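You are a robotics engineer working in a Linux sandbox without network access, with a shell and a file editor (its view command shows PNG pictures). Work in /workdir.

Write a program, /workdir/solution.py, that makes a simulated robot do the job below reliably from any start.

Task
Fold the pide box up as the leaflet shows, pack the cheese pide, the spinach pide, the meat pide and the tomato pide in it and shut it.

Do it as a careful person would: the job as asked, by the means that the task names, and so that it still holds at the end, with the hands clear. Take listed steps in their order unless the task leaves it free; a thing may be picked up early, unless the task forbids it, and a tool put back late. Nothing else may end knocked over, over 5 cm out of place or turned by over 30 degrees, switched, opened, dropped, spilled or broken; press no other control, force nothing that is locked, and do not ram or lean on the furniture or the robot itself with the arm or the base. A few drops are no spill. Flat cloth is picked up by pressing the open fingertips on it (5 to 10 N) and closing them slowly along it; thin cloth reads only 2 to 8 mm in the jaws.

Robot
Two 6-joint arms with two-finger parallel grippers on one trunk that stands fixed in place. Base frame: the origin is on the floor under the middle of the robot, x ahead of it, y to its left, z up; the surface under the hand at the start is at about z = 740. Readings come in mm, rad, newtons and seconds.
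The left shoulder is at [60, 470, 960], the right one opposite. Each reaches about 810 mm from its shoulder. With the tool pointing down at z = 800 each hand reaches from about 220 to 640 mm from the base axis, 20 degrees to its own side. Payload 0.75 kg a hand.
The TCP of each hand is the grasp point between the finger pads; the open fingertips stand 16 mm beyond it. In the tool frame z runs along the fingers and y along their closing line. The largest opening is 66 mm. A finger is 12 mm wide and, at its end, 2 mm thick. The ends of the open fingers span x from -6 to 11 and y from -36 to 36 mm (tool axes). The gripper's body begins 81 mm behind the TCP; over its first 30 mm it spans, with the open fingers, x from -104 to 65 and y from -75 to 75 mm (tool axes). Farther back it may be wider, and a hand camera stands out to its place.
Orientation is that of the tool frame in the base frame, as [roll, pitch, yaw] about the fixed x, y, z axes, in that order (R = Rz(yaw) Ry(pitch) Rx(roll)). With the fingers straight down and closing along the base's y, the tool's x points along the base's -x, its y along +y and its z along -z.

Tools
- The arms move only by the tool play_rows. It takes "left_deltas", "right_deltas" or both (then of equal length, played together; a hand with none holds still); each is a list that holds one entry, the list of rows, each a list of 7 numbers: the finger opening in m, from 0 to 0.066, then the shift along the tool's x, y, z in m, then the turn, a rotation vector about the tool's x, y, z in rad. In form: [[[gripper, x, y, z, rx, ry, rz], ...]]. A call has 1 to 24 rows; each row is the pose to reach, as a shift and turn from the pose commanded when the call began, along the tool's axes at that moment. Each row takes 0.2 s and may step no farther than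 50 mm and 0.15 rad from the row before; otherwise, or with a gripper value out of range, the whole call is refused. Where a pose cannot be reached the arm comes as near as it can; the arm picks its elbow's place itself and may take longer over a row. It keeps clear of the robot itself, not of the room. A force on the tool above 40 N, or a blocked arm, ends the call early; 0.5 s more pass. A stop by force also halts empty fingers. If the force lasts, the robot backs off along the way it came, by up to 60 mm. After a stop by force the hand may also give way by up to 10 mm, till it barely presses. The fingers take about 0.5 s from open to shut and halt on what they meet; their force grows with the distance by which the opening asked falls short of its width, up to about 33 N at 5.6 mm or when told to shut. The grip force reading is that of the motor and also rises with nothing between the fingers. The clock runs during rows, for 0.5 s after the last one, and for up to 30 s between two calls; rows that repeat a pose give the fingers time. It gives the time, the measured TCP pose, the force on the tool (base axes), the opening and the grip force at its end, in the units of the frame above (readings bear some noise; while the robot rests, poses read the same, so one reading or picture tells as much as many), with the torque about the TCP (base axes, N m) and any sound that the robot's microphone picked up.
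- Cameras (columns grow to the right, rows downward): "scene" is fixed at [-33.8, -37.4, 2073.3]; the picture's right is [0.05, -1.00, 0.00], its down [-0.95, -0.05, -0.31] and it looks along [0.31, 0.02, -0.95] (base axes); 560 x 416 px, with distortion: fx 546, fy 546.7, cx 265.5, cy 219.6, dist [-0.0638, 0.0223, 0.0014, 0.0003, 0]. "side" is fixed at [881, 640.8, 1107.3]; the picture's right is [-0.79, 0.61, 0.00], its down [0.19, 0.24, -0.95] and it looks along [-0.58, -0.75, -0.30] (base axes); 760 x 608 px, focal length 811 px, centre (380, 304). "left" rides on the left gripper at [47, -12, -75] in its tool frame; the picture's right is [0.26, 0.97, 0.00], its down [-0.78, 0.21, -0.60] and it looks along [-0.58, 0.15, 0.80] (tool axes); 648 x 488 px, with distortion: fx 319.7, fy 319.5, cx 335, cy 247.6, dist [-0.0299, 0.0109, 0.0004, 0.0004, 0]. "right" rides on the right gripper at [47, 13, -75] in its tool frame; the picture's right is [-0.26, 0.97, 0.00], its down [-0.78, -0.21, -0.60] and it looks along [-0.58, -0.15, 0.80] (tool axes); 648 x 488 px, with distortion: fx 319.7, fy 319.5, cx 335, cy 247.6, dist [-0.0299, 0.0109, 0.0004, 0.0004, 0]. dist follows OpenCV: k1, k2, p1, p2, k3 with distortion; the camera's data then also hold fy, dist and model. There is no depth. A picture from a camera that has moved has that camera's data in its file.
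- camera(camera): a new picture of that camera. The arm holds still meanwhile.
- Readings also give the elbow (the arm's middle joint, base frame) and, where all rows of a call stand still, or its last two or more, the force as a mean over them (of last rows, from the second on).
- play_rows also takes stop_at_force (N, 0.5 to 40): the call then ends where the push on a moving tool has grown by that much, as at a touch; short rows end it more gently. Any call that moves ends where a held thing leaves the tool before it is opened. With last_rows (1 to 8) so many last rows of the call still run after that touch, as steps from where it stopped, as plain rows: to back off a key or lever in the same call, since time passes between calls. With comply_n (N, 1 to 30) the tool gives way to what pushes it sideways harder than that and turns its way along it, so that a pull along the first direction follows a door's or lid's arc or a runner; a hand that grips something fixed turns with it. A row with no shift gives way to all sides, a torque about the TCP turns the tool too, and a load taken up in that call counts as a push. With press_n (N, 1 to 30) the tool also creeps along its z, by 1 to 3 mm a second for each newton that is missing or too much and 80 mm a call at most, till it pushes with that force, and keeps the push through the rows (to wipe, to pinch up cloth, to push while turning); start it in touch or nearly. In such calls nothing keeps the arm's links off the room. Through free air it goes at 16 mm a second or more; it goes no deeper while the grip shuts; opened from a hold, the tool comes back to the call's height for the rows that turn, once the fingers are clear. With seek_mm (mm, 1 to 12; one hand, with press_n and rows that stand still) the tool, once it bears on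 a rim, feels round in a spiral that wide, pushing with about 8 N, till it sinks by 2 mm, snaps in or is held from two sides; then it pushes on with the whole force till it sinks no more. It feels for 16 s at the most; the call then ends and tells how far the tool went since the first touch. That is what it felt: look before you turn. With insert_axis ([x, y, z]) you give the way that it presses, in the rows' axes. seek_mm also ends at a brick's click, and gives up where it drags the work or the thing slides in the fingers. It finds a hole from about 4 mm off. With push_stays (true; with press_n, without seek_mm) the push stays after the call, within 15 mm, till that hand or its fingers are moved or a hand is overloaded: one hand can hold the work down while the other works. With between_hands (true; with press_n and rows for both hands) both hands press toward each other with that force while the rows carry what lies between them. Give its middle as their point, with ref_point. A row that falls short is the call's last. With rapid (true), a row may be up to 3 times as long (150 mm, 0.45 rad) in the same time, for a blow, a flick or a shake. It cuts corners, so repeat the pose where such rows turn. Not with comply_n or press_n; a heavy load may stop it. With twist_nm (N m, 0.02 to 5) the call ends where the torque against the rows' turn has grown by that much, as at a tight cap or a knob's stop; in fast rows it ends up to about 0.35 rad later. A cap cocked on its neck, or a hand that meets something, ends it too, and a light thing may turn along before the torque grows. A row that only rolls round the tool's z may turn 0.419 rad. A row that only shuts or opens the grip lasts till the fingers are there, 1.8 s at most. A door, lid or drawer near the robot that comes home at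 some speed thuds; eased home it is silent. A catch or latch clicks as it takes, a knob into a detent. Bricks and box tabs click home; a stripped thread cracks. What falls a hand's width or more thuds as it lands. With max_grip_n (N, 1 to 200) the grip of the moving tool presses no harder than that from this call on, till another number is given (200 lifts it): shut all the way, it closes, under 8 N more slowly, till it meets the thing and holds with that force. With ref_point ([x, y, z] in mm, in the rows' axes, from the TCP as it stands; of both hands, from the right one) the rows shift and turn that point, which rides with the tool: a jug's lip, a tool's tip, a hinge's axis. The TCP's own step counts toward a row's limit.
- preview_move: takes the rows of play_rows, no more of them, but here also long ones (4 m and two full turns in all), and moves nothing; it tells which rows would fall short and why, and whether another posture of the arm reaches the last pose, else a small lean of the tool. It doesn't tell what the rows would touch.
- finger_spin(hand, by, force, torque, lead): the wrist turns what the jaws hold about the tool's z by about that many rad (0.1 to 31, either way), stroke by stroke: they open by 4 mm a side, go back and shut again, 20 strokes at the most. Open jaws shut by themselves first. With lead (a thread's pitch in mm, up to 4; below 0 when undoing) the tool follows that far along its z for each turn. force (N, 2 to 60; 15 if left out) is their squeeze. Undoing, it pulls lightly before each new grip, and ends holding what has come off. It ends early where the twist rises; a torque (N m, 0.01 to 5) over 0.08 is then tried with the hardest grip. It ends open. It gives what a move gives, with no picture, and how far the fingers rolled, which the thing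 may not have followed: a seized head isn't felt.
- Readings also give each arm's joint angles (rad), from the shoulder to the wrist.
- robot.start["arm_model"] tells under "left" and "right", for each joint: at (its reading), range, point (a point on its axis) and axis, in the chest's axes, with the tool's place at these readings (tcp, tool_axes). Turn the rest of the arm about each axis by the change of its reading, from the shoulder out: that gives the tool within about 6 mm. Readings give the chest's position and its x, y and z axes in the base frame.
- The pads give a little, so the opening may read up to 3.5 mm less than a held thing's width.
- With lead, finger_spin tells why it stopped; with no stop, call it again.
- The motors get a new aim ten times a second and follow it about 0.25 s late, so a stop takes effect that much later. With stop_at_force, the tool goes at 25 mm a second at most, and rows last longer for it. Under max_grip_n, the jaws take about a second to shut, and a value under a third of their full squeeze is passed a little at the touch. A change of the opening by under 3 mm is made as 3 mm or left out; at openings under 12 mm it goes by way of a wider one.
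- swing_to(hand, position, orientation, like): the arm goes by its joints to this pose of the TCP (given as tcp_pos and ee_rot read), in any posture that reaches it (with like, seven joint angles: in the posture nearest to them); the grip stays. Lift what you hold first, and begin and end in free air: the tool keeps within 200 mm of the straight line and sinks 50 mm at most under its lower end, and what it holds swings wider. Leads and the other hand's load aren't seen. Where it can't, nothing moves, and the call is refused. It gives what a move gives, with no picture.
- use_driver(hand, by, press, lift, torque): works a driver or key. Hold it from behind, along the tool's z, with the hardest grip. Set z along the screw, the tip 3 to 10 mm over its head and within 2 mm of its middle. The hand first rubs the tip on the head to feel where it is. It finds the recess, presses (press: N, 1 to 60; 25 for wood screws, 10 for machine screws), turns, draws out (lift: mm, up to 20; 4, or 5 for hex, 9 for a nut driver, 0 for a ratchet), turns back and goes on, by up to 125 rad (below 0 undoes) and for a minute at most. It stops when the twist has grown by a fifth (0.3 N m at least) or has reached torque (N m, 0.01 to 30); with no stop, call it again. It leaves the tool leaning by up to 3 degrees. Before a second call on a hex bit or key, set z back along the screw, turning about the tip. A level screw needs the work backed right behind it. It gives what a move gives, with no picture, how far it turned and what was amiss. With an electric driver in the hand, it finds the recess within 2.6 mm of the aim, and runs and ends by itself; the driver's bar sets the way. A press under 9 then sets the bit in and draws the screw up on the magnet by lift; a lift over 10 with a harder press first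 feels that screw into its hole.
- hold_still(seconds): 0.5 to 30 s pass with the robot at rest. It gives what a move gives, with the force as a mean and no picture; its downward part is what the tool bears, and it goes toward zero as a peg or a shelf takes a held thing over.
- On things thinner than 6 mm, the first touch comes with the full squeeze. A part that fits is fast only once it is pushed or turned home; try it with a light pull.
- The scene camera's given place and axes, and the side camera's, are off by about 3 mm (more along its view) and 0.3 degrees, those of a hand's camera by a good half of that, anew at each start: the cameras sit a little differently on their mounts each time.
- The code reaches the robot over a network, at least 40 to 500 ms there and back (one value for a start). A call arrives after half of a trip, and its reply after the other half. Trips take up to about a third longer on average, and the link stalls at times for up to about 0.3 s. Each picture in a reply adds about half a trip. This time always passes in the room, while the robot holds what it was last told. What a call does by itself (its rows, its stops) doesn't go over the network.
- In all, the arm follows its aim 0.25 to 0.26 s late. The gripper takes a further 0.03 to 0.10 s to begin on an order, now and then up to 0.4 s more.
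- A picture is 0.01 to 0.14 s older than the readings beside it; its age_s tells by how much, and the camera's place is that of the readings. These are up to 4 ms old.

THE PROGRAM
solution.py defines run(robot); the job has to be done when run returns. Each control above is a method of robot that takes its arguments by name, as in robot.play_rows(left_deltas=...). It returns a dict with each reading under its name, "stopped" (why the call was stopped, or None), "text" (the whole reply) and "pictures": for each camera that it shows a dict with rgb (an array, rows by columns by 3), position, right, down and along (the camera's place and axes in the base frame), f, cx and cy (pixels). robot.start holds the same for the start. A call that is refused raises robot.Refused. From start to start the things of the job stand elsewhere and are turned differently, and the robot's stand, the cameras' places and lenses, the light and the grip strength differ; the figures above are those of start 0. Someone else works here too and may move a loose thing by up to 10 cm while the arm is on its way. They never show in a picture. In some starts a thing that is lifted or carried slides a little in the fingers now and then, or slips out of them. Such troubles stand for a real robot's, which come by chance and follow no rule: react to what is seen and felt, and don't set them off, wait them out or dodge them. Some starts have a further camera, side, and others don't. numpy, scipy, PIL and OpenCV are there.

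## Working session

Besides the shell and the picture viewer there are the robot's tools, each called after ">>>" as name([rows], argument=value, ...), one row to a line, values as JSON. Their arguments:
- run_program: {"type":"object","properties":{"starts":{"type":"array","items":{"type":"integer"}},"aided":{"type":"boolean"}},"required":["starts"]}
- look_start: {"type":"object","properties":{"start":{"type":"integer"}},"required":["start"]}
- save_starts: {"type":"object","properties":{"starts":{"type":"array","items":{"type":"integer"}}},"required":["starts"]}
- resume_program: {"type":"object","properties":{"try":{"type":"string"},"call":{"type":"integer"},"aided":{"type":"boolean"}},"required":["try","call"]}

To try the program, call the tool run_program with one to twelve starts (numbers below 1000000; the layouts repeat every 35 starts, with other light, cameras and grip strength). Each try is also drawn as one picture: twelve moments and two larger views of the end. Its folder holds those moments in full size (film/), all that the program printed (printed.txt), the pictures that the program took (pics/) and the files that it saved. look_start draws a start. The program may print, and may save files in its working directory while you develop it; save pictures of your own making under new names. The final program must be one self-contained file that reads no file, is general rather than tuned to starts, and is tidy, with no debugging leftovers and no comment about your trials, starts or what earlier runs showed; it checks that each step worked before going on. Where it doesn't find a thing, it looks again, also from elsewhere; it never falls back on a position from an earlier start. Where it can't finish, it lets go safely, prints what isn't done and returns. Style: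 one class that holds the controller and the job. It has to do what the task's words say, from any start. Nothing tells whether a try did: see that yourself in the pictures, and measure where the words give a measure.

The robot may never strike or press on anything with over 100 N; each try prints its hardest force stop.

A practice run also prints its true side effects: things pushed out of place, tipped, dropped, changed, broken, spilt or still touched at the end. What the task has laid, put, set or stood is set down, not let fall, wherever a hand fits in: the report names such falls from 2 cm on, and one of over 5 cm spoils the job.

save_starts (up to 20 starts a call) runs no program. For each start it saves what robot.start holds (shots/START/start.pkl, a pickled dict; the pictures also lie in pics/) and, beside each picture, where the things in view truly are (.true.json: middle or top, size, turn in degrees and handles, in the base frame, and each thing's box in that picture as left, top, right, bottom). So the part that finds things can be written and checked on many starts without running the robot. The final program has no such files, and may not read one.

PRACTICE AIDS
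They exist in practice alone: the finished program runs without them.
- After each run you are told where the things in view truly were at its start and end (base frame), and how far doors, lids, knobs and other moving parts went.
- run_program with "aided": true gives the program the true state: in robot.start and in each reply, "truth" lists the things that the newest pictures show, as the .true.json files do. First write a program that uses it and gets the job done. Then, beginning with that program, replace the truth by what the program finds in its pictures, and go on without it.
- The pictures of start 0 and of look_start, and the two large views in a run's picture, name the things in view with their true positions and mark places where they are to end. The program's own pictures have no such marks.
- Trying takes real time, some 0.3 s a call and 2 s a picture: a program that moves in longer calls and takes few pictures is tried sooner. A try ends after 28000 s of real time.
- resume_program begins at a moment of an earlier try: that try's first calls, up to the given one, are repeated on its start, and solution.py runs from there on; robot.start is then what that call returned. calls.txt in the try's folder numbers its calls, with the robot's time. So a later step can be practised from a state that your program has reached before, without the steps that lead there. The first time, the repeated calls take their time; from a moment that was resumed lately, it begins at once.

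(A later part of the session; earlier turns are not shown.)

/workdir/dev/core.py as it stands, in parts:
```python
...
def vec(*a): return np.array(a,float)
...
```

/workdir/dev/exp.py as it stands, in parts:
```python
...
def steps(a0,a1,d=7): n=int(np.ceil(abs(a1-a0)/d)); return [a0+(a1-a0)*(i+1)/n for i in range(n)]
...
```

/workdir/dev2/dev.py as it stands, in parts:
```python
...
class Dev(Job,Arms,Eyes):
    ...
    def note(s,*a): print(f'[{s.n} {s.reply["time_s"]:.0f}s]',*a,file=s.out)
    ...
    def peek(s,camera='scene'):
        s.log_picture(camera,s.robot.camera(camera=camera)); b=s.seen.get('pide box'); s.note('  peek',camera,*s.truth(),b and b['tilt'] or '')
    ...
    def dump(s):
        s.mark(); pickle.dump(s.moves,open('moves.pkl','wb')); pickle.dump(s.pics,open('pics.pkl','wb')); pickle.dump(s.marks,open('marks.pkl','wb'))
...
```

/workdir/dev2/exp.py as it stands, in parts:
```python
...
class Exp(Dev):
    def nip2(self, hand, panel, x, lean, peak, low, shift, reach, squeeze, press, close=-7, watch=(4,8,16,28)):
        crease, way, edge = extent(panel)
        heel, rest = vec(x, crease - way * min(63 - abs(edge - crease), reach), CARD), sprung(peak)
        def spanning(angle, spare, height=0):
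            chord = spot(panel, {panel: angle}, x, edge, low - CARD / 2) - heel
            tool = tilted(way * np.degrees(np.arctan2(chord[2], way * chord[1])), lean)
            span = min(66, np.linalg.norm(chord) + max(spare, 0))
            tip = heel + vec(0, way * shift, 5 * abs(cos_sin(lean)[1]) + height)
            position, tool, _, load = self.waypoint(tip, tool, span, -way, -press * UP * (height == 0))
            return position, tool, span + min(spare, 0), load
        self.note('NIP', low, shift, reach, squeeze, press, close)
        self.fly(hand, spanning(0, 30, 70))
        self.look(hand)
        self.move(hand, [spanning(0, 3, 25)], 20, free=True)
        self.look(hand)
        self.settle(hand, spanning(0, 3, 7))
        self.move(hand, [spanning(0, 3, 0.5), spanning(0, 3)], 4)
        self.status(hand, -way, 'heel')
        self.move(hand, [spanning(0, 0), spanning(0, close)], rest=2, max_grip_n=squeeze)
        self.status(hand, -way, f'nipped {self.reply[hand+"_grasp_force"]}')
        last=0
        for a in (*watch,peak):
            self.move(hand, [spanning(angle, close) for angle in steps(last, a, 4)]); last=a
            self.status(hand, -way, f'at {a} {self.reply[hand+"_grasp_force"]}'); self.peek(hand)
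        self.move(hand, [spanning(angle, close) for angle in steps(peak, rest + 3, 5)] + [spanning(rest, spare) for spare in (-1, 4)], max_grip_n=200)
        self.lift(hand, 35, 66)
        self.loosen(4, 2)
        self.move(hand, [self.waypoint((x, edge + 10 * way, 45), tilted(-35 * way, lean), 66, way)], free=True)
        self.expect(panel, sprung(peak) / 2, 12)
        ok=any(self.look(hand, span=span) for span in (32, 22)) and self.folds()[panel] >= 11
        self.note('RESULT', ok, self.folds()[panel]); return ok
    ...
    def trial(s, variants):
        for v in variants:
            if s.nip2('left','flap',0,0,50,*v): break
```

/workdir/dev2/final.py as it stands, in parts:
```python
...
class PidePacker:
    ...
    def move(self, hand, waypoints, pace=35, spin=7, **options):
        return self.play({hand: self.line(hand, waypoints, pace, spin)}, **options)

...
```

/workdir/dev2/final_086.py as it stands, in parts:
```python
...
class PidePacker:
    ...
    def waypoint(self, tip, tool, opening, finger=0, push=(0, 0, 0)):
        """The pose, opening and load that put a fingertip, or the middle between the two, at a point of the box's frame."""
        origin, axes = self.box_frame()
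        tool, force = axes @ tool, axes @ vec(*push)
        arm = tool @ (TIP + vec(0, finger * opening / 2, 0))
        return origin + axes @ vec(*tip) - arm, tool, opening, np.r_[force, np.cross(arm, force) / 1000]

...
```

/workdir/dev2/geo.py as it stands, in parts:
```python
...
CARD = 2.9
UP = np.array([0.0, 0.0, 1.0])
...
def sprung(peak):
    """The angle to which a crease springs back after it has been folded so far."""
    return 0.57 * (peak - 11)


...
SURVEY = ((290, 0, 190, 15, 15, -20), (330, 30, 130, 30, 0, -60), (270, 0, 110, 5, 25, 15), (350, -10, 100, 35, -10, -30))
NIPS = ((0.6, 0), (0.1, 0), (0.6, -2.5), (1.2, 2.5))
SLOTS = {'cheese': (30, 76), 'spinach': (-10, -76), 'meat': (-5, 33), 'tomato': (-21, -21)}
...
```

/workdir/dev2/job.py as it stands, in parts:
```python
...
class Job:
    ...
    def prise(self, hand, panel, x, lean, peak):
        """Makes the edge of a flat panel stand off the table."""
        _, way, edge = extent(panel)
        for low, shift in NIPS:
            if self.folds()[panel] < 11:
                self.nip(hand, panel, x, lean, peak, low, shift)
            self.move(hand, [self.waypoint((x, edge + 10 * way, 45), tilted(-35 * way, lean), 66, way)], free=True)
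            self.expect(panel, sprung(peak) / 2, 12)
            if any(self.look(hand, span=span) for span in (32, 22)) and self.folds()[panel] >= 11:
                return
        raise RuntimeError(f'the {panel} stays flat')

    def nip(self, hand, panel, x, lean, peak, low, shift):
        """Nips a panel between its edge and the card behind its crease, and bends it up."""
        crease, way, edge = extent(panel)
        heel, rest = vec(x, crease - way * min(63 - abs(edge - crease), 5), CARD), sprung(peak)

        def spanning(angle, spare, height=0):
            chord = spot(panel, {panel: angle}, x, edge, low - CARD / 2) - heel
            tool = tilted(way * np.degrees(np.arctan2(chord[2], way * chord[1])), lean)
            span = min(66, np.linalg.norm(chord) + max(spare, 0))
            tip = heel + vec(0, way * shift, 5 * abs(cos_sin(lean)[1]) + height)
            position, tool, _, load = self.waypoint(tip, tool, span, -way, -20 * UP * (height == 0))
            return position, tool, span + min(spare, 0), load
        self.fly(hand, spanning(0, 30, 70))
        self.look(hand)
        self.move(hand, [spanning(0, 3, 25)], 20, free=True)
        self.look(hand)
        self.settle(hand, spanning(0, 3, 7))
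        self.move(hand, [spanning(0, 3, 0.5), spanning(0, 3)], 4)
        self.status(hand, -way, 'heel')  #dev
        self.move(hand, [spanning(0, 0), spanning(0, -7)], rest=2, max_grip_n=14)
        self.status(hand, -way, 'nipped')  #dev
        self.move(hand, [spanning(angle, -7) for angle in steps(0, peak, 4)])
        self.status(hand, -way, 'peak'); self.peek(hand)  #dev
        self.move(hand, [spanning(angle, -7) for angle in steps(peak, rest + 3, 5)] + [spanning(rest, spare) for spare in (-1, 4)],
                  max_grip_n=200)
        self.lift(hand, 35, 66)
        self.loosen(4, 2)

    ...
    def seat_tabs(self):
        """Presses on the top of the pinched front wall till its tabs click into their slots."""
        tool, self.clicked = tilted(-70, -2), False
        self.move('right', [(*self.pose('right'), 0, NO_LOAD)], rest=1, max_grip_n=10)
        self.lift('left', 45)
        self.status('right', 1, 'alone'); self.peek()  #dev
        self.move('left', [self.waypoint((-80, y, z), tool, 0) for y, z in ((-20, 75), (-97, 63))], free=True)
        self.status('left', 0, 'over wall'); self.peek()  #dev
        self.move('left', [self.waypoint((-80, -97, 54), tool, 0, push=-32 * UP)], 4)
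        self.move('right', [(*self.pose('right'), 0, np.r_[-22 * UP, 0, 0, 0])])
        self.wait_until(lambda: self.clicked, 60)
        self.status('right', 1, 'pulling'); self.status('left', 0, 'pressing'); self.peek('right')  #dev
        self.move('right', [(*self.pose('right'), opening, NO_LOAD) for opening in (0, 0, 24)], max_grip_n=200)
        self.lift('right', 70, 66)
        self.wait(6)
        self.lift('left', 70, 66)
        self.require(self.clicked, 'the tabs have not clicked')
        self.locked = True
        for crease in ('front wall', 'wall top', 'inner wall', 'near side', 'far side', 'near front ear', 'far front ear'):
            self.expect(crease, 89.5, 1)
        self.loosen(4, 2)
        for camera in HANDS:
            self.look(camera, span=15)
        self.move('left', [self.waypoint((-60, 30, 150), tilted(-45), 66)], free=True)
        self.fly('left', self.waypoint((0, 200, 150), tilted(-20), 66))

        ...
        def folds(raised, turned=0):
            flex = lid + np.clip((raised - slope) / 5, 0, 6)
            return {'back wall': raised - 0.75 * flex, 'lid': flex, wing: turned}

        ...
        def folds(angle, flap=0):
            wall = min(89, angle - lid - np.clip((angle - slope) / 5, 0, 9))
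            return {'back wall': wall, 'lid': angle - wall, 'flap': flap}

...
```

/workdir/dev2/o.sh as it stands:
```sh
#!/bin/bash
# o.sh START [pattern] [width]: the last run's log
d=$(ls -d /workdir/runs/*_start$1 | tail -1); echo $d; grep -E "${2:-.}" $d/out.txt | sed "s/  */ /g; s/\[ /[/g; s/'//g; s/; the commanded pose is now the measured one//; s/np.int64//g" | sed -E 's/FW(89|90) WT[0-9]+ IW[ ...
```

>>> run_program(starts=[98,104,18], aided=true)

```text
start 98: the program ran to its end; ended at 592 s after 337 calls; force stops 0; side effects: pide box is still touched; picture: runs/087_start98/film.png
truly, at the start (base frame, mm): pide box middle [342.0, -70.0, 741.0], turned 5.0 degrees; cheese pide middle [567.0, 263.0, 763.0], turned -86.0 degrees; pide box inside top [341.0, -68.0, 743.0], turned 5.0 degrees; spinach pide middle [568.0, 109.0, 762.0], turned -91.0 degrees; meat pide middle [570.0, -45.0, 762.0], turned -87.0 degrees; tomato pide middle [571.0, -199.0, 763.0], turned -92.0 degrees; pide box wall top middle [353.0, -208.0, 741.0], turned to -0.0 degrees (shut 90.0, open 0.0); pide box front wall middle [351.0, -180.0, 741.0], turned to -0.0 degrees (shut 90.0, open 0.0); pide box inner wall middle [355.0, -234.0, 741.0], turned to -0.0 degrees (shut 90.0, open 0.0); pide box right front ear middle [486.0, -171.0, 741.0], turned to -0.0 degrees (shut 90.0, open 0.0); pide box left front ear middle [216.0, -193.0, 741.0], turned to -0.0 degrees (shut 90.0, open 0.0); pide box right side middle [477.0, -59.0, 741.0], turned to 0.0 degrees (shut 90.0, open 0.0); pide box left side middle [206.0, -81.0, 741.0], turned to 0.0 degrees (shut 90.0, open 0.0); pide box lid middle [324.0, 146.0, 741.0], turned to 0.0 degrees (shut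 90.0, open 0.0); pide box lid flap middle [316.0, 246.0, 741.0], turned to 0.0 degrees (shut 90.0, open 0.0); pide box left lid wing middle [199.0, 138.0, 741.0], turned to 0.0 degrees (shut 90.0, open 0.0)
truly, at the end (base frame, mm): pide box middle [330.0, -14.0, 741.0], turned -1.0 degrees; cheese pide middle [567.0, 263.0, 763.0], turned -86.0 degrees; pide box inside top [330.0, -12.0, 743.0], turned -1.0 degrees; spinach pide middle [568.0, 109.0, 762.0], turned -91.0 degrees; meat pide middle [570.0, -45.0, 762.0], turned -87.0 degrees; tomato pide middle [571.0, -199.0, 763.0], turned -92.0 degrees; pide box inner wall middle [330.0, -94.0, 766.0], turned to 92.5 degrees (shut 90.0, open 0.0); pide box lid flap middle [333.0, 303.0, 742.0], turned to 0.9 degrees (shut 90.0, open 0.0); pide box front wall middle [330.0, -101.0, 766.0], turned to 89.4 degrees (shut 90.0, open 0.0); pide box wall top middle [330.0, -98.0, 790.0], turned to 86.6 degrees (shut 90.0, open 0.0); pide box right front ear middle [411.0, -98.0, 765.0], turned to 89.6 degrees (shut 90.0, open 0.0); pide box right side middle [441.0, -15.0, 766.0], turned to 91.3 degrees (shut 90.0, open 0.0); pide box left front ear middle [248.0, -97.0, 765.0], turned to 89.6 degrees (shut 90.0, open 0.0); pide box left side middle [219.0, -13.0, 766.0], turned to 91.3 degrees (shut 90.0, open 0.0); pide box back wall middle [331.0, 97.0, 741.0], turned to 0.1 degrees (shut 90.0, open 0.0); pide box right back ear middle [415.0, 69.0, 765.0], turned to 88.3 degrees (shut 90.0, open 0.0)
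truly, parts that move: pide box wall top turns from 90 (shut) to 0 (open) degrees: -0 at the start, -0.8 to 90.2 on the way, 86.6 at the end; pide box front wall turns from 90 (shut) to 0 (open) degrees: -0 at the start, -0.3 to 90.6 on the way, 89.4 at the end; pide box inner wall turns from 90 (shut) to 0 (open) degrees: -0 at the start, -0 to 123.6 on the way, 92.5 at the end; pide box right front ear turns from 90 (shut) to 0 (open) degrees: -0 at the start, -21.4 to 154.8 on the way, 89.6 at the end; pide box left front ear turns from 90 (shut) to 0 (open) degrees: -0 at the start, -22.9 to 157.5 on the way, 89.6 at the end; pide box right side turns from 90 (shut) to 0 (open) degrees: 0 at the start, -0.1 to 144 on the way, 91.3 at the end; pide box left side turns from 90 (shut) to 0 (open) degrees: 0 at the start, 0 to 142.5 on the way, 91.3 at the end; pide box lid turns from 90 (shut) to 0 (open) degrees: 0 at the start, -0.2 to 0.1 on the way, -0.1 at the end
The box is folded, packed and shut.

start 104: the program ran to its end; ended at 416 s after 223 calls; force stops 0; side effects: pide box is still touched; picture: runs/087_start104/film.png
truly, at the start (base frame, mm): pide box middle [346.0, 113.0, 741.0], turned -13.0 degrees; cheese pide middle [581.0, 267.0, 763.0], turned -90.0 degrees; pide box inside top [346.0, 115.0, 743.0], turned -13.0 degrees; spinach pide middle [573.0, 114.0, 762.0], turned -95.0 degrees; meat pide middle [565.0, -40.0, 762.0], turned -91.0 degrees; tomato pide middle [557.0, -194.0, 763.0], turned -96.0 degrees; pide box right front ear middle [451.0, -28.0, 741.0], turned to -0.0 degrees (shut 90.0, open 0.0); pide box inner wall middle [307.0, -47.0, 741.0], turned to -0.0 degrees (shut 90.0, open 0.0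); pide box back wall middle [372.0, 221.0, 741.0], turned to -0.0 degrees (shut 90.0, open 0.0); pide box wall top middle [314.0, -21.0, 741.0], turned to -0.0 degrees (shut 90.0, open 0.0); pide box front wall middle [320.0, 5.0, 741.0], turned to -0.0 degrees (shut 90.0, open 0.0); pide box lid middle [396.0, 323.0, 741.0], turned to 0.0 degrees (shut 90.0, open 0.0); pide box right back ear middle [503.0, 189.0, 741.0], turned to 0.0 degrees (shut 90.0, open 0.0); pide box left back ear middle [240.0, 252.0, 741.0], turned to 0.0 degrees (shut 90.0, open 0.0); pide box right side middle [478.0, 81.0, 741.0], turned to 0.0 degrees (shut 90.0, open 0.0); pide box left side middle [214.0, 145.0, 741.0], turned to 0.0 degrees (shut 90.0, open 0.0)
truly, at the end (base frame, mm): pide box middle [342.0, -10.0, 741.0], turned 1.0 degrees; cheese pide middle [581.0, 267.0, 763.0], turned -90.0 degrees; pide box inside top [342.0, -9.0, 743.0], turned 1.0 degrees; spinach pide middle [573.0, 114.0, 762.0], turned -95.0 degrees; meat pide middle [565.0, -40.0, 762.0], turned -91.0 degrees; tomato pide middle [557.0, -194.0, 763.0], turned -96.0 degrees; pide box lid flap middle [339.0, 306.0, 748.0], turned to 20.4 degrees (shut 90.0, open 0.0); pide box inner wall middle [343.0, -90.0, 766.0], turned to 91.4 degrees (shut 90.0, open 0.0); pide box front wall middle [343.0, -97.0, 766.0], turned to 89.4 degrees (shut 90.0, open 0.0); pide box wall top middle [343.0, -94.0, 790.0], turned to 87.7 degrees (shut 90.0, open 0.0); pide box right side middle [453.0, -9.0, 766.0], turned to 91.5 degrees (shut 90.0, open 0.0); pide box right front ear middle [425.0, -93.0, 765.0], turned to 89.6 degrees (shut 90.0, open 0.0); pide box left front ear middle [262.0, -95.0, 765.0],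 turned to 89.6 degrees (shut 90.0, open 0.0); pide box left side middle [231.0, -12.0, 766.0], turned to 91.5 degrees (shut 90.0, open 0.0); pide box back wall middle [341.0, 100.0, 741.0], turned to 0.1 degrees (shut 90.0, open 0.0); pide box right back ear middle [425.0, 74.0, 765.0], turned to 88.6 degrees (shut 90.0, open 0.0)
truly, parts that move: pide box right front ear turns from 90 (shut) to 0 (open) degrees: -0 at the start, -21.6 to 154.5 on the way, 89.6 at the end; pide box inner wall turns from 90 (shut) to 0 (open) degrees: -0 at the start, -0 to 123.8 on the way, 91.4 at the end; pide box back wall turns from 90 (shut) to 0 (open) degrees: -0 at the start, -0.5 to 0.8 on the way, 0.1 at the end; pide box wall top turns from 90 (shut) to 0 (open) degrees: -0 at the start, -0.2 to 90.8 on the way, 87.7 at the end; pide box front wall turns from 90 (shut) to 0 (open) degrees: -0 at the start, -0.3 to 91 on the way, 89.4 at the end; pide box lid turns from 90 (shut) to 0 (open) degrees: 0 at the start, -0.4 to 0.1 on the way, -0.1 at the end; pide box right back ear turns from 90 (shut) to 0 (open) degrees: 0 at the start, -19.3 to 149.3 on the way, 88.6 at the end; pide box left back ear turns from 90 (shut) to 0 (open) degrees: 0 at the start, -17.5 to 151.3 on the way, 89.8 at the end
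The box is folded, packed and shut.

start 18: the program ran to its end; ended at 502 s after 327 calls; force stops 0; side effects: pide box is still touched; picture: runs/087_start18/film.png
truly, at the start (base frame, mm): pide box middle [273.0, 7.0, 741.0], turned -14.0 degrees; cheese pide middle [516.0, 233.0, 763.0], turned -87.0 degrees; pide box inside top [274.0, 9.0, 743.0], turned -14.0 degrees; spinach pide middle [517.0, 79.0, 762.0], turned -92.0 degrees; meat pide middle [518.0, -75.0, 762.0], turned -88.0 degrees; tomato pide middle [519.0, -229.0, 763.0], turned -93.0 degrees; mosaic lamp shade middle [370.0, 700.0, 799.0], turned -90.0 degrees; pide box right front ear middle [378.0, -134.0, 741.0], turned to -0.0 degrees (shut 90.0, open 0.0); pide box front wall middle [247.0, -100.0, 741.0], turned to -0.0 degrees (shut 90.0, open 0.0); pide box wall top middle [240.0, -127.0, 741.0], turned to -0.0 degrees (shut 90.0, open 0.0); pide box right side middle [405.0, -25.0, 741.0], turned to 0.0 degrees (shut 90.0, open 0.0); pide box inner wall middle [234.0, -153.0, 741.0], turned to -0.0 degrees (shut 90.0, open 0.0); brass shade ring middle [300.0, 820.0, 747.0], turned -90.0 degrees; pide board middle [517.0, 2.0, 746.0], turned -90.0 degrees; pide box right back ear middle [431.0, 82.0, 741.0], turned to 0.0 degrees (shut 90.0, open 0.0); pide box back wall middle [299.0, 115.0, 741.0], turned to -0.0 degrees (shut 90.0, open 0.0)
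truly, at the end (base frame, mm): pide box middle [332.0, -10.0, 741.0], turned 0.0 degrees; cheese pide middle [516.0, 233.0, 763.0], turned -87.0 degrees; pide box inside top [332.0, -8.0, 743.0], turned 0.0 degrees; spinach pide middle [517.0, 79.0, 762.0], turned -92.0 degrees; meat pide middle [518.0, -75.0, 762.0], turned -88.0 degrees; tomato pide middle [519.0, -229.0, 763.0], turned -93.0 degrees; pide box inner wall middle [332.0, -89.0, 767.0], turned to 93.7 degrees (shut 90.0, open 0.0); pide box lid flap middle [332.0, 308.0, 742.0], turned to 1.0 degrees (shut 90.0, open 0.0); pide box front wall middle [332.0, -96.0, 766.0], turned to 89.4 degrees (shut 90.0, open 0.0); pide box wall top middle [332.0, -93.0, 790.0], turned to 85.5 degrees (shut 90.0, open 0.0); pide box right front ear middle [414.0, -93.0, 765.0], turned to 89.6 degrees (shut 90.0, open 0.0); pide box right side middle [443.0, -9.0, 766.0], turned to 90.8 degrees (shut 90.0, open 0.0); pide box left side middle [221.0, -10.0, 766.0], turned to 91.3 degrees (shut 90.0, open 0.0); pide box back wall middle [332.0, 101.0, 741.0], turned to 0.1 degrees (shut 90.0, open 0.0); pide box right back ear middle [416.0, 74.0, 765.0], turned to 88.6 degrees (shut 90.0, open 0.0); pide box left back ear middle [248.0, 73.0, 765.0], turned to 91.5 degrees (shut 90.0, open 0.0)
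truly, parts that move: pide box right front ear turns from 90 (shut) to 0 (open) degrees: -0 at the start, -21.3 to 155.3 on the way, 89.6 at the end; pide box front wall turns from 90 (shut) to 0 (open) degrees: -0 at the start, -0.3 to 90.8 on the way, 89.4 at the end; pide box wall top turns from 90 (shut) to 0 (open) degrees: -0 at the start, -0.5 to 89.9 on the way, 85.5 at the end; pide box right side turns from 90 (shut) to 0 (open) degrees: 0 at the start, -0.1 to 142.5 on the way, 90.8 at the end; pide box inner wall turns from 90 (shut) to 0 (open) degrees: -0 at the start, -0 to 122.9 on the way, 93.7 at the end; pide box right back ear turns from 90 (shut) to 0 (open) degrees: 0 at the start, -18 to 149.6 on the way, 88.6 at the end; pide box back wall turns from 90 (shut) to 0 (open) degrees: -0 at the start, -0.8 to 2.5 on the way, 0.1 at the end; pide box lid turns from 90 (shut) to 0 (open) degrees: 0 at the start, -0.3 to 0.1 on the way, -0.1 at the end
The box is folded, packed and shut.
```

```bash
cd /workdir/dev2; for s in 98 18 104; do ./o.sh $s 'NIP|heel left|nipped.* left|\] at [0-9]+ |peek left|RESULT|SETBACK|alone|over wall' 170 | sed -E 's/ err \[[^]]*\] rot/ rot/' | awk '/peek left/{match($0,/FLAP-?[0-9]+/); printf "      true %s\n", substr($0,RSTART,RLENGTH); next} {print}' | paste -sd'\n' | sed ':a;N;$!ba;s/\n      true/ | true/g'; done
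```

```text
/workdir/runs/087_start98
[162 307s] alone right tip [37.5 -76. 22.3] rot [-0. -0.1 0.4] F [-0. -0.5 -2.4] gap 9.4
[164 310s] over wall left tip [-79.9 -93.2 59.6] rot [0.9 -0. -0.1] F [0.1 -2.5 0.2] gap 0.0
[209 423s] NIP 0.6 0 5 14 20 -7
[215 431s] heel left tip [-0.9 294.4 1.2] rot [0.2 0.1 -0.1] F [2.2 -1.3 18.7] gap 47.9
[216 433s] nipped 9.6 left tip [-1.4 295.4 1. ] rot [0.1 -0. 0. ] F [4. -3.1 16.8] gap 41.0
[217 434s] at 4 8.4 left tip [-1.3 295.6 1. ] rot [0.1 0.1 0.1] F [-2. 1.1 15.2] gap 41.0 | true FLAP4
[219 435s] at 8 8.4 left tip [-1.2 295.9 1.4] rot [0.1 0. -0. ] F [-2.2 2.2 16.2] gap 40.7 | true FLAP8
[221 437s] at 16 0.0 left tip [-1.3 295.5 1.6] rot [-0. 0.2 0. ] F [-2.1 -1.3 13.1] gap 38.2 | true 
[223 439s] at 28 0.1 left tip [-1.5 295.9 1.8] rot [0.1 0.1 0.1] F [-4.1 -0.9 15.6] gap 37.4 | true 
[225 442s] at 50 0.1 left tip [-1.9 295.8 2.2] rot [0.3 -0.3 0.2] F [-2.3 -0.1 16.7] gap 34.6 | true 
[230 450s] RESULT False -5.683124216272983
[230 450s] NIP 0.6 0 15 14 20 -7
[236 459s] heel left tip [-1.2 284.8 0.5] rot [0.4 0.2 0. ] F [2.9 -1. 22.1] gap 58.0
[237 461s] nipped 10.0 left tip [-1.2 285.2 0.6] rot [0.2 0.2 0. ] F [1.4 -1.4 17.4] gap 51.1
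[238 462s] at 4 9.4 left tip [-1.2 285.4 0.8] rot [0.1 0.3 0.1] F [-4.8 0.7 18.2] gap 51.1 | true FLAP4
[240 464s] at 8 9.0 left tip [-1. 285.3 0.8] rot [0.3 0.2 0.1] F [-2.8 0.2 18.1] gap 50.8 | true FLAP8
[242 466s] at 16 0.3 left tip [-1.7 285.5 0.9] rot [0. 0.1 0.1] F [-2.6 -2. 12. ] gap 48.2 | true 
[244 468s] at 28 0.0 left tip [-1.9 285.5 0.9] rot [-0.1 -0. 0.1] F [-2.6 -0.6 13.7] gap 44.6 | true 
[246 470s] at 50 0.0 left tip [-2.4 285.2 1.4] rot [0. 0.2 0.1] F [-3.9 1.2 15.3] gap 43.9 | true 
[251 478s] RESULT False -5.05319114631898
[251 478s] NIP 0.6 0 5 20 28 -7
[257 488s] heel left tip [-1.6 294.9 0.9] rot [0.3 0.4 -0.1] F [3.5 -2.3 19.1] gap 48.2
[258 490s] nipped 9.6 left tip [-1.5 295. 0.6] rot [0.3 0.3 -0. ] F [2. -4.8 23. ] gap 41.4
[259 491s] at 4 9.9 left tip [-1.5 295.2 0.9] rot [0.1 0.5 0. ] F [-2.6 -1.6 18.1] gap 41.4 | true FLAP4
[261 492s] at 8 8.2 left tip [-1.9 295. 0.8] rot [0.2 0.2 0. ] F [-2.9 -0.8 19. ] gap 41.0 | true FLAP8
[263 494s] at 16 0.1 left tip [-1.8 295.2 1.1] rot [-0.1 0.1 0.1] F [-2.1 -1.6 18.4] gap 38.2 | true 
[265 496s] at 28 0.0 left tip [-2.6 295.2 1.1] rot [0. -0. 0.2] F [-2.7 -1.7 18.4] gap 37.8 | true 
[267 498s] at 50 0.0 left tip [-3. 294.5 1.1] rot [-0.1 0.2 0.4] F [-4.5 0.6 22.2] gap 36.4 | true 
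[272 506s] RESULT False -4.760921313074274
[272 506s] NIP 0.6 0 15 20 28 -7
[279 517s] heel left tip [-1.8 284.8 0.6] rot [0.3 0.4 -0.3] F [0.3 -2. 25. ] gap 57.6
[280 519s] nipped 9.5 left tip [-1.7 285.2 0.7] rot [0.2 0.2 -0.1] F [4.3 -5.4 21.6] gap 51.1
[281 520s] at 4 9.7 left tip [-2.2 285.4 0.5] rot [-0.1 0.2 -0. ] F [-0.7 -2.2 19.1] gap 51.1 | true FLAP4
[283 522s] at 8 8.5 left tip [-2.2 285.1 0.7] rot [0.1 0.5 -0.1] F [-2.6 -1.8 19. ] gap 51.1 | true FLAP8
[285 523s] at 16 0.9 left tip [-1.9 285.2 0.8] rot [-0.1 0.4 0. ] F [-2.4 -3. 15.8] gap 48.6 | true 
[287 525s] at 28 0.1 left tip [-2.5 285.1 0.8] rot [0.1 0.3 0.1] F [-1.7 -3.4 17.5] gap 45.4 | true 
[289 528s] at 50 0.0 left tip [-3.1 284.6 1.1] rot [-0.1 0.3 0.1] F [-4.3 0.1 20.3] gap 43.9 | true 
[294 536s] RESULT False -4.5373361228858435
[294 536s] NIP 1.5 0 15 14 20 -7
[301 546s] heel left tip [0.4 284.4 0.7] rot [0.3 0. -0.1] F [2.1 -2.3 18.3] gap 57.6
[302 548s] nipped 12.7 left tip [0.3 284.7 0.9] rot [0.2 -0. -0.1] F [4.7 -3.5 15.1] gap 51.5
[303 549s] at 4 0.4 left tip [-0.2 286.6 0.8] rot [0.6 0.1 0. ] F [1.3 -0.5 10.5] gap 47.9 | true 
[305 551s] at 8 0.7 left tip [-0.2 286.6 0.9] rot [-0.1 0.1 -0. ] F [0.1 -2.1 9.8] gap 47.9 | true 
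[307 552s] at 16 0.1 left tip [-0.5 286.4 0.8] rot [0.4 -0. -0. ] F [-2.8 -0.9 15.4] gap 47.5 | true 
[309 554s] at 28 0.1 left tip [-0.7 286.3 1.2] rot [0.1 -0.2 -0. ] F [-0.8 1.5 14.3] gap 46.8 | true 
[311 557s] at 50 0.1 left tip [-1.5 286.2 1.1] rot [0.1 0.2 0.2] F [-1.8 0.6 12.7] gap 42.5 | true 
[316 564s] RESULT False -3.7187185371067493
[316 564s] NIP -0.7 0 15 14 20 -7
[322 574s] heel left tip [-1.8 284.1 1.2] rot [0.5 0.1 -0.5] F [2.8 -2.1 14. ] gap 57.2
[323 576s] nipped 3.9 left tip [-1.7 289.2 0.6] rot [0.5 0.4 -0.5] F [-0.1 4.7 28.1] gap 49.7
[324 576s] at 4 0.0 left tip [-1.9 289.4 0.6] rot [0.4 0.6 -0.2] F [-1.7 3.1 15.7] gap 48.2 | true 
[326 578s] at 8 0.1 left tip [-1.8 289.2 0.7] rot [0.7 0.4 -0.1] F [-2.6 2.8 15.6] gap 48.2 | true 
[328 580s] at 16 0.1 left tip [-2. 289.1 1.2] rot [0.5 0.4 0.1] F [-1. 1.9 13.7] gap 47.9 | true 
[330 581s] at 28 0.0 left tip [-2.1 289. 1.2] rot [0.7 0.6 0.1] F [-4.4 3.9 13.8] gap 47.5 | true 
[332 584s] at 50 0.1 left tip [-3.1 289.2 1.2] rot [0.4 0.4 0.5] F [-2.5 4.1 12.4] gap 43.2 | true 
[337 592s] RESULT False -3.2077095865209238
/workdir/runs/087_start18
[152 260s] alone right tip [37.8 -78.3 19.1] rot [0.1 0.3 0.2] F [-0.7 -0.2 -1.3] gap 9.5
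[154 262s] over wall left tip [-78.6 -94.6 59.5] rot [0.8 0. 0.1] F [-1. -0.5 0.8] gap 0.0
[200 367s] NIP 0.6 0 5 14 20 -7
[206 373s] heel left tip [-1.2 292.5 1.3] rot [-0. 0. -0.] F [3.7 -2.6 18. ] gap 48.6
[207 375s] nipped 10.6 left tip [-1.5 293.2 1.3] rot [-0.2 0.2 0. ] F [4. -3.5 12.5] gap 43.2
[208 375s] at 4 6.8 left tip [-1.6 295. 1.2] rot [-0.4 0.3 0.3] F [-1.2 1.3 14. ] gap 41.6 | true FLAP4
[210 376s] at 8 6.9 left tip [-1.6 294.7 1.5] rot [0. 0.3 0.2] F [-1.6 2. 13.9] gap 41.6 | true FLAP8
[212 378s] at 16 0.1 left tip [-1.6 295.2 1.6] rot [-0.4 0. 0.3] F [-2.1 0.7 13.9] gap 37.8 | true 
[214 379s] at 28 0.0 left tip [-1.5 295. 2. ] rot [-0.4 0. 0.3] F [-1.5 1.1 13.6] gap 37.0 | true 
[216 381s] at 50 0.1 left tip [-1.9 294.6 2.6] rot [-0.5 0.3 0.5] F [-2.6 3.8 17.2] gap 35.4 | true 
[221 388s] RESULT False -2.3442423223451545
[221 388s] NIP 0.6 0 15 14 20 -7
[227 395s] heel left tip [-2. 283.3 1.2] rot [0.1 0.4 -0.1] F [3.2 -1.7 12.2] gap 58.6
[228 397s] nipped 10.8 left tip [-2.5 284. 1. ] rot [0.1 0.3 0.1] F [4.6 -4.4 16.5] gap 52.4
[229 398s] at 4 7.3 left tip [-2.1 285.3 1.3] rot [0.1 0.6 0.1] F [-2.1 0.9 13.1] gap 50.8 | true FLAP4
[231 399s] at 8 6.1 left tip [-2.2 285.4 1.3] rot [0.2 0.4 0.2] F [-0.5 0.3 12.1] gap 50.8 | true FLAP8
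[233 400s] at 16 0.0 left tip [-2.4 285.4 1.4] rot [-0.2 0.5 0.3] F [-3.3 -0. 13.6] gap 47.2 | true 
[235 401s] at 28 0.0 left tip [-2.4 284.9 1.5] rot [-0.1 0.5 0.2] F [-3.7 0.1 14.3] gap 46.7 | true 
[237 403s] at 50 0.2 left tip [-3.1 284.8 1.7] rot [-0.3 0.7 0.4] F [-3.7 1.3 14.9] gap 41.3 | true 
[242 409s] RESULT False -2.1887239057786463
[242 409s] NIP 0.6 0 5 20 28 -7
[248 417s] heel left tip [-0.2 293. 1.3] rot [-0. -0. 0.1] F [4.6 -1.3 19.6] gap 48.6
[249 419s] nipped 6.2 left tip [-0.3 294.5 1.5] rot [-0. 0. -0.] F [5.7 -1.8 20.2] gap 41.3
[250 420s] at 4 7.0 left tip [-0.6 294.8 1.4] rot [-0.1 0.4 0.1] F [-2. 1.1 19.1] gap 41.3 | true FLAP4
[252 421s] at 8 6.0 left tip [-0.3 294.6 1.7] rot [-0.3 0.2 0.1] F [0.3 0.6 16. ] gap 41.3 | true FLAP8
[254 422s] at 16 0.1 left tip [-0.8 294.8 1.5] rot [-0.4 0.2 0.2] F [-0.4 -0.6 16.4] gap 38.1 | true 
[256 424s] at 28 0.0 left tip [-0.8 294.7 1.8] rot [-0.5 0.1 0.3] F [0.2 0.4 17.2] gap 37.0 | true 
[258 426s] at 50 0.0 left tip [-1.4 294.1 2.2] rot [-0.6 0.1 0.6] F [-2.2 3.3 19.8] gap 35.1 | true 
[263 433s] RESULT False -1.6351678051237553
[263 433s] NIP 0.6 0 15 20 28 -7
[270 442s] heel left tip [-0.4 283.4 1.2] rot [0.1 0. 0.2] F [6.6 -1.9 20.9] gap 58.3
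[271 444s] nipped 8.3 left tip [-0.3 284.2 1.3] rot [-0.1 -0.1 0.3] F [4.8 -3.5 25.5] gap 52.1
[272 444s] at 4 8.2 left tip [-0.3 284.2 1.4] rot [-0.3 0. 0.3] F [1.6 -1.3 14.8] gap 52.1 | true FLAP4
[274 446s] at 8 7.9 left tip [-0.6 284.4 1.1] rot [0.1 0.3 0.2] F [-1.4 0.7 21.9] gap 51.8 | true FLAP8
[276 447s] at 16 0.1 left tip [-0.6 284.3 1.2] rot [-0.4 0.1 0.2] F [1.1 -1. 15.6] gap 48.1 | true 
[278 449s] at 28 0.0 left tip [-0.7 284. 1.5] rot [-0.3 -0. 0.2] F [-0.6 -2. 16.1] gap 44.8 | true 
[280 450s] at 50 0.1 left tip [-1.2 283.7 1.8] rot [-0.6 -0.3 0.6] F [1.3 0.2 19.5] gap 42.9 | true 
[285 458s] RESULT False -1.91675190348659
[285 458s] NIP 1.5 0 15 14 20 -7
[291 465s] heel left tip [-1.3 284. 1.4] rot [0.1 0.3 -0. ] F [1.9 -2.1 13.7] gap 57.8
[292 467s] nipped 8.3 left tip [-1.3 284.6 1.3] rot [0.1 0.2 0.2] F [3.5 -2.1 19.3] gap 51.8
[293 467s] at 4 8.4 left tip [-1.6 284.7 1.3] rot [0.1 0.6 0.1] F [-3.1 1.1 15.2] gap 51.6 | true FLAP2
[295 469s] at 8 0.8 left tip [-1.3 284.5 1.4] rot [0.3 0.3 -0. ] F [-1.1 -2. 11.7] gap 48.3 | true 
[297 470s] at 16 0.3 left tip [-1.9 284.7 1.4] rot [-0.1 0.5 0. ] F [-2. -2. 11.7] gap 48.1 | true 
[299 471s] at 28 0.0 left tip [-2. 284.4 1.5] rot [0. 0.5 0.3] F [-4.1 0.6 14.4] gap 47.0 | true 
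[301 473s] at 50 0.1 left tip [-2.4 284.1 1.7] rot [-0.3 0.5 0.4] F [-2.7 1.1 14.1] gap 42.4 | true 
[306 480s] RESULT False -0.6862076711013501
[306 480s] NIP -0.7 0 15 14 20 -7
[312 487s] heel left tip [-2.4 284.5 1.9] rot [0.4 0.2 -0.2] F [2.2 -2. 17.4] gap 57.0
[313 489s] nipped 6.3 left tip [-1.7 289.8 1.6] rot [0.6 0.4 -0.2] F [0.5 5.6 28.5] gap 50.8
[314 490s] at 4 0.0 left tip [-1.9 289.8 1.4] rot [0.3 0.5 0.2] F [-4.8 4.7 18.7] gap 47.2 | true 
[316 490s] at 8 0.1 left tip [-2.1 290. 1.3] rot [0.3 0.7 0.1] F [-2. 4.5 16. ] gap 47.2 | true 
[318 492s] at 16 0.0 left tip [-2.3 289.7 1.5] rot [0.4 0.4 0.2] F [-2.5 3.1 15.5] gap 47.0 | true 
[320 493s] at 28 0.0 left tip [-2.3 289.6 1.7] rot [0.3 0.5 0.3] F [-2.7 3.1 16. ] gap 46.4 | true 
[322 495s] at 50 0.1 left tip [-2.7 289.4 2. ] rot [0.6 0.6 0.5] F [-2.4 3. 15. ] gap 41.3 | true 
[327 502s] RESULT False -0.6018339748671391
/workdir/runs/087_start104
[149 269s] alone right tip [40.1 -79.3 22. ] rot [-0.1 0. 0.3] F [0.4 -0.1 -0.3] gap 9.7
[151 271s] over wall left tip [-80.7 -94.4 59.6] rot [0.6 -0.2 -0.1] F [-0.1 -2.4 0.2] gap 0.0
[200 392s] NIP 0.6 0 5 14 20 -7
[208 400s] heel left tip [-0.3 292.1 2.1] rot [-0.2 0.1 -0.2] F [2.9 -1. 18.3] gap 47.9
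[209 401s] nipped 13.8 left tip [-0.4 292.5 2.2] rot [-0.3 0. -0.1] F [2.1 -0.3 20.4] gap 43.6
[210 402s] at 4 9.6 left tip [-0.6 294.2 2.1] rot [-0.1 0.3 -0.1] F [-2.5 2.1 15.5] gap 42.1 | true FLAP4
[212 403s] at 8 9.2 left tip [-0.3 294.3 2.2] rot [-0.4 0.2 -0. ] F [-2. 3.4 16.1] gap 41.8 | true FLAP8
[214 404s] at 16 8.7 left tip [-0.1 294. 2.4] rot [-0.3 0.2 -0.1] F [-2.7 2.7 16.5] gap 41.8 | true FLAP16
[216 406s] at 28 7.4 left tip [-0.2 294.1 2.8] rot [-0.2 0. -0.2] F [-2.6 3.2 17.4] gap 41.0 | true FLAP28
[218 408s] at 50 6.7 left tip [0.4 296.9 3.8] rot [0.3 0.1 0.4] F [-3.6 7.4 19.6] gap 37.1 | true FLAP46
[223 416s] RESULT True 20.520162120769307
```

```bash
cd /workdir/dev2 && python - <<'E'
s=open('exp.py').read()
s=s.replace("low, shift, reach, squeeze, press, close=-7, watch=(4,8,16,28)","low, shift, reach, squeeze, press, close=-7, pull=0, watch=(8,16,28)")
s=s.replace("-way, -press * UP * (height == 0))","-way, vec(0, -way * pull * (spare < -1), -press * (height == 0)))")
s=s.replace("self.note('NIP', low, shift, reach, squeeze, press, close)","self.note('NIP', low, shift, reach, squeeze, press, close, pull)")
s=s.replace("""; self.peek(hand)
        self.move(hand, [spanning(angle, close) for angle in steps(peak""","""
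        self.move(hand, [spanning(angle, close) for angle in steps(peak""")
open('exp.py','w').write(s)
E
grep -h 'MARK ready' /workdir/runs/087_start98/out.txt /workdir/runs/087_start18/out.txt
cat > ../solution.py <<'E'
import sys; sys.path.insert(0,'/workdir/dev2')
from exp import *
def run(robot):
    a=Exp(robot,('087','ready'))
    try:
        a.trial([(0.3,0,5,20,20,-8,7),(0.1,0,5,26,22,-10,13),(-0.4,0,10,26,22,-11,15),(0.6,0,10,26,22,-11,15)])
    finally: a.dump()
E
sed -n 207,211p /workdir/runs/087_start98/calls.txt
```

```text
[209 423s] MARK ready 209
[200 367s] MARK ready 200
207 417.7 s camera
208 421.7 s play_rows
209 423.3 s play_rows
210 424.7 s play_rows
211 425.0 s camera
```

>>> resume_program(try="087_start98", call=209, aided=true)

```text
start 98: the program ran to its end; ended at 447 s after 15 calls; force stops 0; side effects: pide box is still touched; picture: runs/088_start98/film.png
truly, at the start (base frame, mm): pide box middle [342.0, -70.0, 741.0], turned 5.0 degrees; cheese pide middle [567.0, 263.0, 763.0], turned -86.0 degrees; pide box inside top [341.0, -68.0, 743.0], turned 5.0 degrees; spinach pide middle [568.0, 109.0, 762.0], turned -91.0 degrees; meat pide middle [570.0, -45.0, 762.0], turned -87.0 degrees; tomato pide middle [571.0, -199.0, 763.0], turned -92.0 degrees; pide box wall top middle [353.0, -208.0, 741.0], turned to -0.0 degrees (shut 90.0, open 0.0); pide box front wall middle [351.0, -180.0, 741.0], turned to -0.0 degrees (shut 90.0, open 0.0); pide box inner wall middle [355.0, -234.0, 741.0], turned to -0.0 degrees (shut 90.0, open 0.0); pide box right front ear middle [486.0, -171.0, 741.0], turned to -0.0 degrees (shut 90.0, open 0.0); pide box left front ear middle [216.0, -193.0, 741.0], turned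 to -0.0 degrees (shut 90.0, open 0.0); pide box right side middle [477.0, -59.0, 741.0], turned to 0.0 degrees (shut 90.0, open 0.0); pide box left side middle [206.0, -81.0, 741.0], turned to 0.0 degrees (shut 90.0, open 0.0); pide box lid middle [324.0, 146.0, 741.0], turned to 0.0 degrees (shut 90.0, open 0.0); pide box lid flap middle [316.0, 246.0, 741.0], turned to 0.0 degrees (shut 90.0, open 0.0); pide box left lid wing middle [199.0, 138.0, 741.0], turned to 0.0 degrees (shut 90.0, open 0.0)
truly, at the end (base frame, mm): pide box middle [330.0, -15.0, 741.0], turned -1.0 degrees; cheese pide middle [567.0, 263.0, 763.0], turned -86.0 degrees; pide box inside top [330.0, -14.0, 743.0], turned -1.0 degrees; spinach pide middle [568.0, 109.0, 762.0], turned -91.0 degrees; meat pide middle [570.0, -45.0, 762.0], turned -87.0 degrees; tomato pide middle [571.0, -199.0, 763.0], turned -92.0 degrees; pide box lid flap middle [333.0, 301.0, 748.0], turned to 20.6 degrees (shut 90.0, open 0.0); pide box inner wall middle [329.0, -95.0, 766.0], turned to 92.2 degrees (shut 90.0, open 0.0); pide box front wall middle [329.0, -102.0, 766.0], turned to 89.4 degrees (shut 90.0, open 0.0); pide box wall top middle [329.0, -99.0, 790.0], turned to 86.9 degrees (shut 90.0, open 0.0); pide box right front ear middle [411.0, -100.0, 765.0], turned to 89.6 degrees (shut 90.0, open 0.0); pide box right side middle [441.0, -16.0, 766.0], turned to 91.5 degrees (shut 90.0, open 0.0); pide box left front ear middle [247.0, -98.0, 765.0], turned to 89.6 degrees (shut 90.0, open 0.0); pide box left side middle [219.0, -14.0, 766.0], turned to 91.5 degrees (shut 90.0, open 0.0); pide box back wall middle [331.0, 95.0, 741.0], turned to 0.1 degrees (shut 90.0, open 0.0); pide box right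 back ear middle [414.0, 68.0, 765.0], turned to 88.5 degrees (shut 90.0, open 0.0)
truly, parts that move: pide box wall top turns from 90 (shut) to 0 (open) degrees: -0 at the start, -0.8 to 90.2 on the way, 86.9 at the end; pide box front wall turns from 90 (shut) to 0 (open) degrees: -0 at the start, -0.3 to 90.6 on the way, 89.4 at the end; pide box inner wall turns from 90 (shut) to 0 (open) degrees: -0 at the start, -0 to 123.6 on the way, 92.2 at the end; pide box right front ear turns from 90 (shut) to 0 (open) degrees: -0 at the start, -21.4 to 154.8 on the way, 89.6 at the end; pide box left front ear turns from 90 (shut) to 0 (open) degrees: -0 at the start, -22.9 to 157.5 on the way, 89.6 at the end; pide box right side turns from 90 (shut) to 0 (open) degrees: 0 at the start, -0.1 to 144 on the way, 91.5 at the end; pide box left side turns from 90 (shut) to 0 (open) degrees: 0 at the start, 0 to 142.5 on the way, 91.5 at the end; pide box lid turns from 90 (shut) to 0 (open) degrees: 0 at the start, -0.2 to 0.1 on the way, -0.1 at the end
```

```bash
cd /workdir/dev2; ./o.sh 98 'NIP|heel left|nipped.* left|\] at [0-9]+ |RESULT|SETBACK|see left' 200 | sed -E 's/ err \[[^]]*\] rot \[[^]]*\]//'
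```

```text
/workdir/runs/088_start98
[209 423s] NIP 0.3 0 5 20 20 -8 7
[211 424s] see left ok 68/0 tip [-5.2 326.8 72.1] moved [-0.9 -0.7 -0.8] box [328. -13.1 0.1] err [-1.6 2.8 0.7] FW87 WT87 IW90 nbe89 fs92 fbe91 | true ns92 fs92 fbe88
[213 427s] see left ok 61/0 tip [-2.4 317.4 25. ] moved [0.1 -0.4 0.2] box [328. -12.9 0.1] err [-1.6 2.8 0.7] FW87 WT87 IW90 nbe89 fs92 fbe91 | true ns92 fs92
[215 430s] heel left tip [1.9 293.2 1.3] F [3.9 -2.1 17.2] gap 47.9
[216 432s] nipped 15.7 left tip [1.6 294.4 1. ] F [2.3 6.7 19.3] gap 41.8
[217 434s] at 8 10.5 left tip [1.7 295.9 1.4] F [-2.9 10.1 14.3] gap 40.3
[218 435s] at 16 9.8 left tip [1.5 296.2 1.6] F [-3.1 8.7 14.6] gap 40.0
[219 436s] at 28 8.3 left tip [1.7 295.6 2. ] F [-4.6 9.6 17.2] gap 39.6
[220 439s] at 50 6.8 left tip [1.4 298.1 3. ] F [-5.5 12.1 17.3] gap 36.4
[224 446s] see left ok 98/0 tip [-4.1 322.3 64.2] moved [-5.2 1.7 -0.7] box [332.6 -14.5 0.2] err [2.8 0.8 0.8] FW87 WT87 IW90 FLAP17 nbe89 fs92 fbe91 | true FLAP21 ns92 fs92 fbe88
[224 446s] RESULT True 17.29266661565564
```

```bash
cd /workdir/dev2 && python - <<'E'
s=open('job.py').read()
def rep(a,b):
    global s
    assert s.count(a)==1,a
    s=s.replace(a,b)
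rep("""        for low, shift in NIPS:
            if self.folds()[panel] < 11:
                self.nip(hand, panel, x, lean, peak, low, shift)""","""        for manner in NIPS:
            if self.folds()[panel] < 11:
                self.nip(hand, panel, x, lean, peak, *manner)""")
rep('''    def nip(self, hand, panel, x, lean, peak, low, shift):
        """Nips a panel between its edge and the card behind its crease, and bends it up."""
''','''    def nip(self, hand, panel, x, lean, peak, low, shift, pull):
        """Nips a panel between its edge and the card behind its crease, and bends it up.

        The outer fingertip stands low mm over the table, and the arm draws it against the edge with pull newtons."""
''')
rep("""        heel, rest = vec(x, crease - way * min(63 - abs(edge - crease), 5), CARD), sprung(peak)
""","""        heel, rest, tight = vec(x, crease - way * min(63 - abs(edge - crease), 5), CARD), sprung(peak), -7 - pull / 6
""")
rep("""            position, tool, _, load = self.waypoint(tip, tool, span, -way, -20 * UP * (height == 0))
""","""            position, tool, _, load = self.waypoint(tip, tool, span, -way, (0, -way * pull * (spare == tight), -20 * (height == 0)))
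""")
rep("[spanning(0, 0), spanning(0, -7)], rest=2, max_grip_n=14)","[spanning(0, 0), spanning(0, tight)], rest=2, max_grip_n=20 if pull else 14)")
rep("[spanning(angle, -7) for angle in steps(0, peak, 4)]","[spanning(angle, tight) for angle in steps(0, peak, 4)]")
rep("[spanning(angle, -7) for angle in steps(peak, rest + 3, 5)]","[spanning(angle, tight) for angle in steps(peak, rest + 3, 5)]")
rep("((-20, 75), (-97, 63))","((-20, 86), (-78, 74), (-97, 63))")
open('job.py','w').write(s)
s=open('geo.py').read()
rep("NIPS = ((0.6, 0), (0.1, 0), (0.6, -2.5), (1.2, 2.5))","NIPS = ((0.6, 0, 0), (0.3, 0, 7), (0, -1, 11), (0.8, 0, 11), (0.2, 2.5, 13))")
open('geo.py','w').write(s)
E
timeout 60 python dry.py 0 | tail -12 | cut -c1-170; python build.py; cp ../solution.py final_089.py; diff final_086.py ../solution.py | cut -c1-150; python -c "import ast;ast.parse(open('../solution.py').read())"
```

```text
[96 243s]    CHECK left hands 12 line [25, 34, 383, 448]
[111 290s]    CHECK left stand 9 line [25, 34, 476]
[113 296s]    CHECK left stand 10 line [25, 34, 479]
[115 308s]    CHECK left stand 8 line [25, 34, 482]
[147 393s]    CHECK left reach 0.71 line [25, 34, 532, 566, 523]
The box is folded, packed and shut.
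time 748.2999999999996 calls 287
1738 lines; longest 136 ; duplicates set()
unused __init__
unused run
361c361
< NIPS = ((0.6, 0), (0.1, 0), (0.6, -2.5), (1.2, 2.5))
---
> NIPS = ((0.6, 0, 0), (0.3, 0, 7), (0, -1, 11), (0.8, 0, 11), (0.2, 2.5, 13))
375c375
<         self.holding, self.way_back, self.creasing = None, None, ()
---
>         self.holding, self.way_back, self.creasing, self.locked = None, None, (), False
533,535c533
<             if self.folds()['inner wall'] < 75:
<                 self.shove(goal)
<             else:
---
>             if self.locked:
537a536,537
>             else:
>                 self.shove(goal)
629c629
<         for low, shift in NIPS:
---
>         for manner in NIPS:
631c631
<                 self.nip(hand, panel, x, lean, peak, low, shift)
---
>                 self.nip(hand, panel, x, lean, peak, *manner)
638,639c638,641
<     def nip(self, hand, panel, x, lean, peak, low, shift):
<         """Nips a panel between its edge and the card behind its crease, and bends it up."""
---
>     def nip(self, hand, panel, x, lean, peak, low, shift, pull):
>         """Nips a panel between its edge and the card behind its crease, and bends it up.
> 
>         The outer fingertip stands low mm over the table, and the arm draws it against the edge with pull newtons."""
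641c643
<         heel, rest = vec(x, crease - way * min(63 - abs(edge - crease), 5), CARD), sprung(peak)
---
>         heel, rest, tight = vec(x, crease - way * min(63 - abs(edge - crease), 5), CARD), sprung(peak), -7 - pull / 6
648c650
<             position, tool, _, load = self.waypoint(tip, tool, span, -way, -20 * UP * (height == 0))
---
>             position, tool, _, load = self.waypoint(tip, tool, span, -way, (0, -way * pull * (spare == tight), -20 * (height == 0)))
656,658c658,660
<         self.move(hand, [spanning(0, 0), spanning(0, -7)], rest=2, max_grip_n=14)
<         self.move(hand, [spanning(angle, -7) for angle in steps(0, peak, 4)])
<         self.move(hand, [spanning(angle, -7) for angle in steps(peak, rest + 3, 5)] + [spanning(rest, spare) for spare in (-1, 4)],
---
>         self.move(hand, [spanning(0, 0), spanning(0, tight)], rest=2, max_grip_n=20 if pull else 14)
>         self.move(hand, [spanning(angle, tight) for angle in steps(0, peak, 4)])
>         self.move(hand, [spanning(angle, tight) for angle in steps(peak, rest + 3, 5)] + [spanning(rest, spare) for spare in (-1, 4)],
783c785
<         self.move('left', [self.waypoint((-80, y, z), tool, 0) for y, z in ((-20, 75), (-97, 63))], free=True)
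---
>         self.move('left', [self.waypoint((-80, y, z), tool, 0) for y, z in ((-20, 86), (-78, 74), (-97, 63))], free=True)
791a794
>         self.locked = True
```

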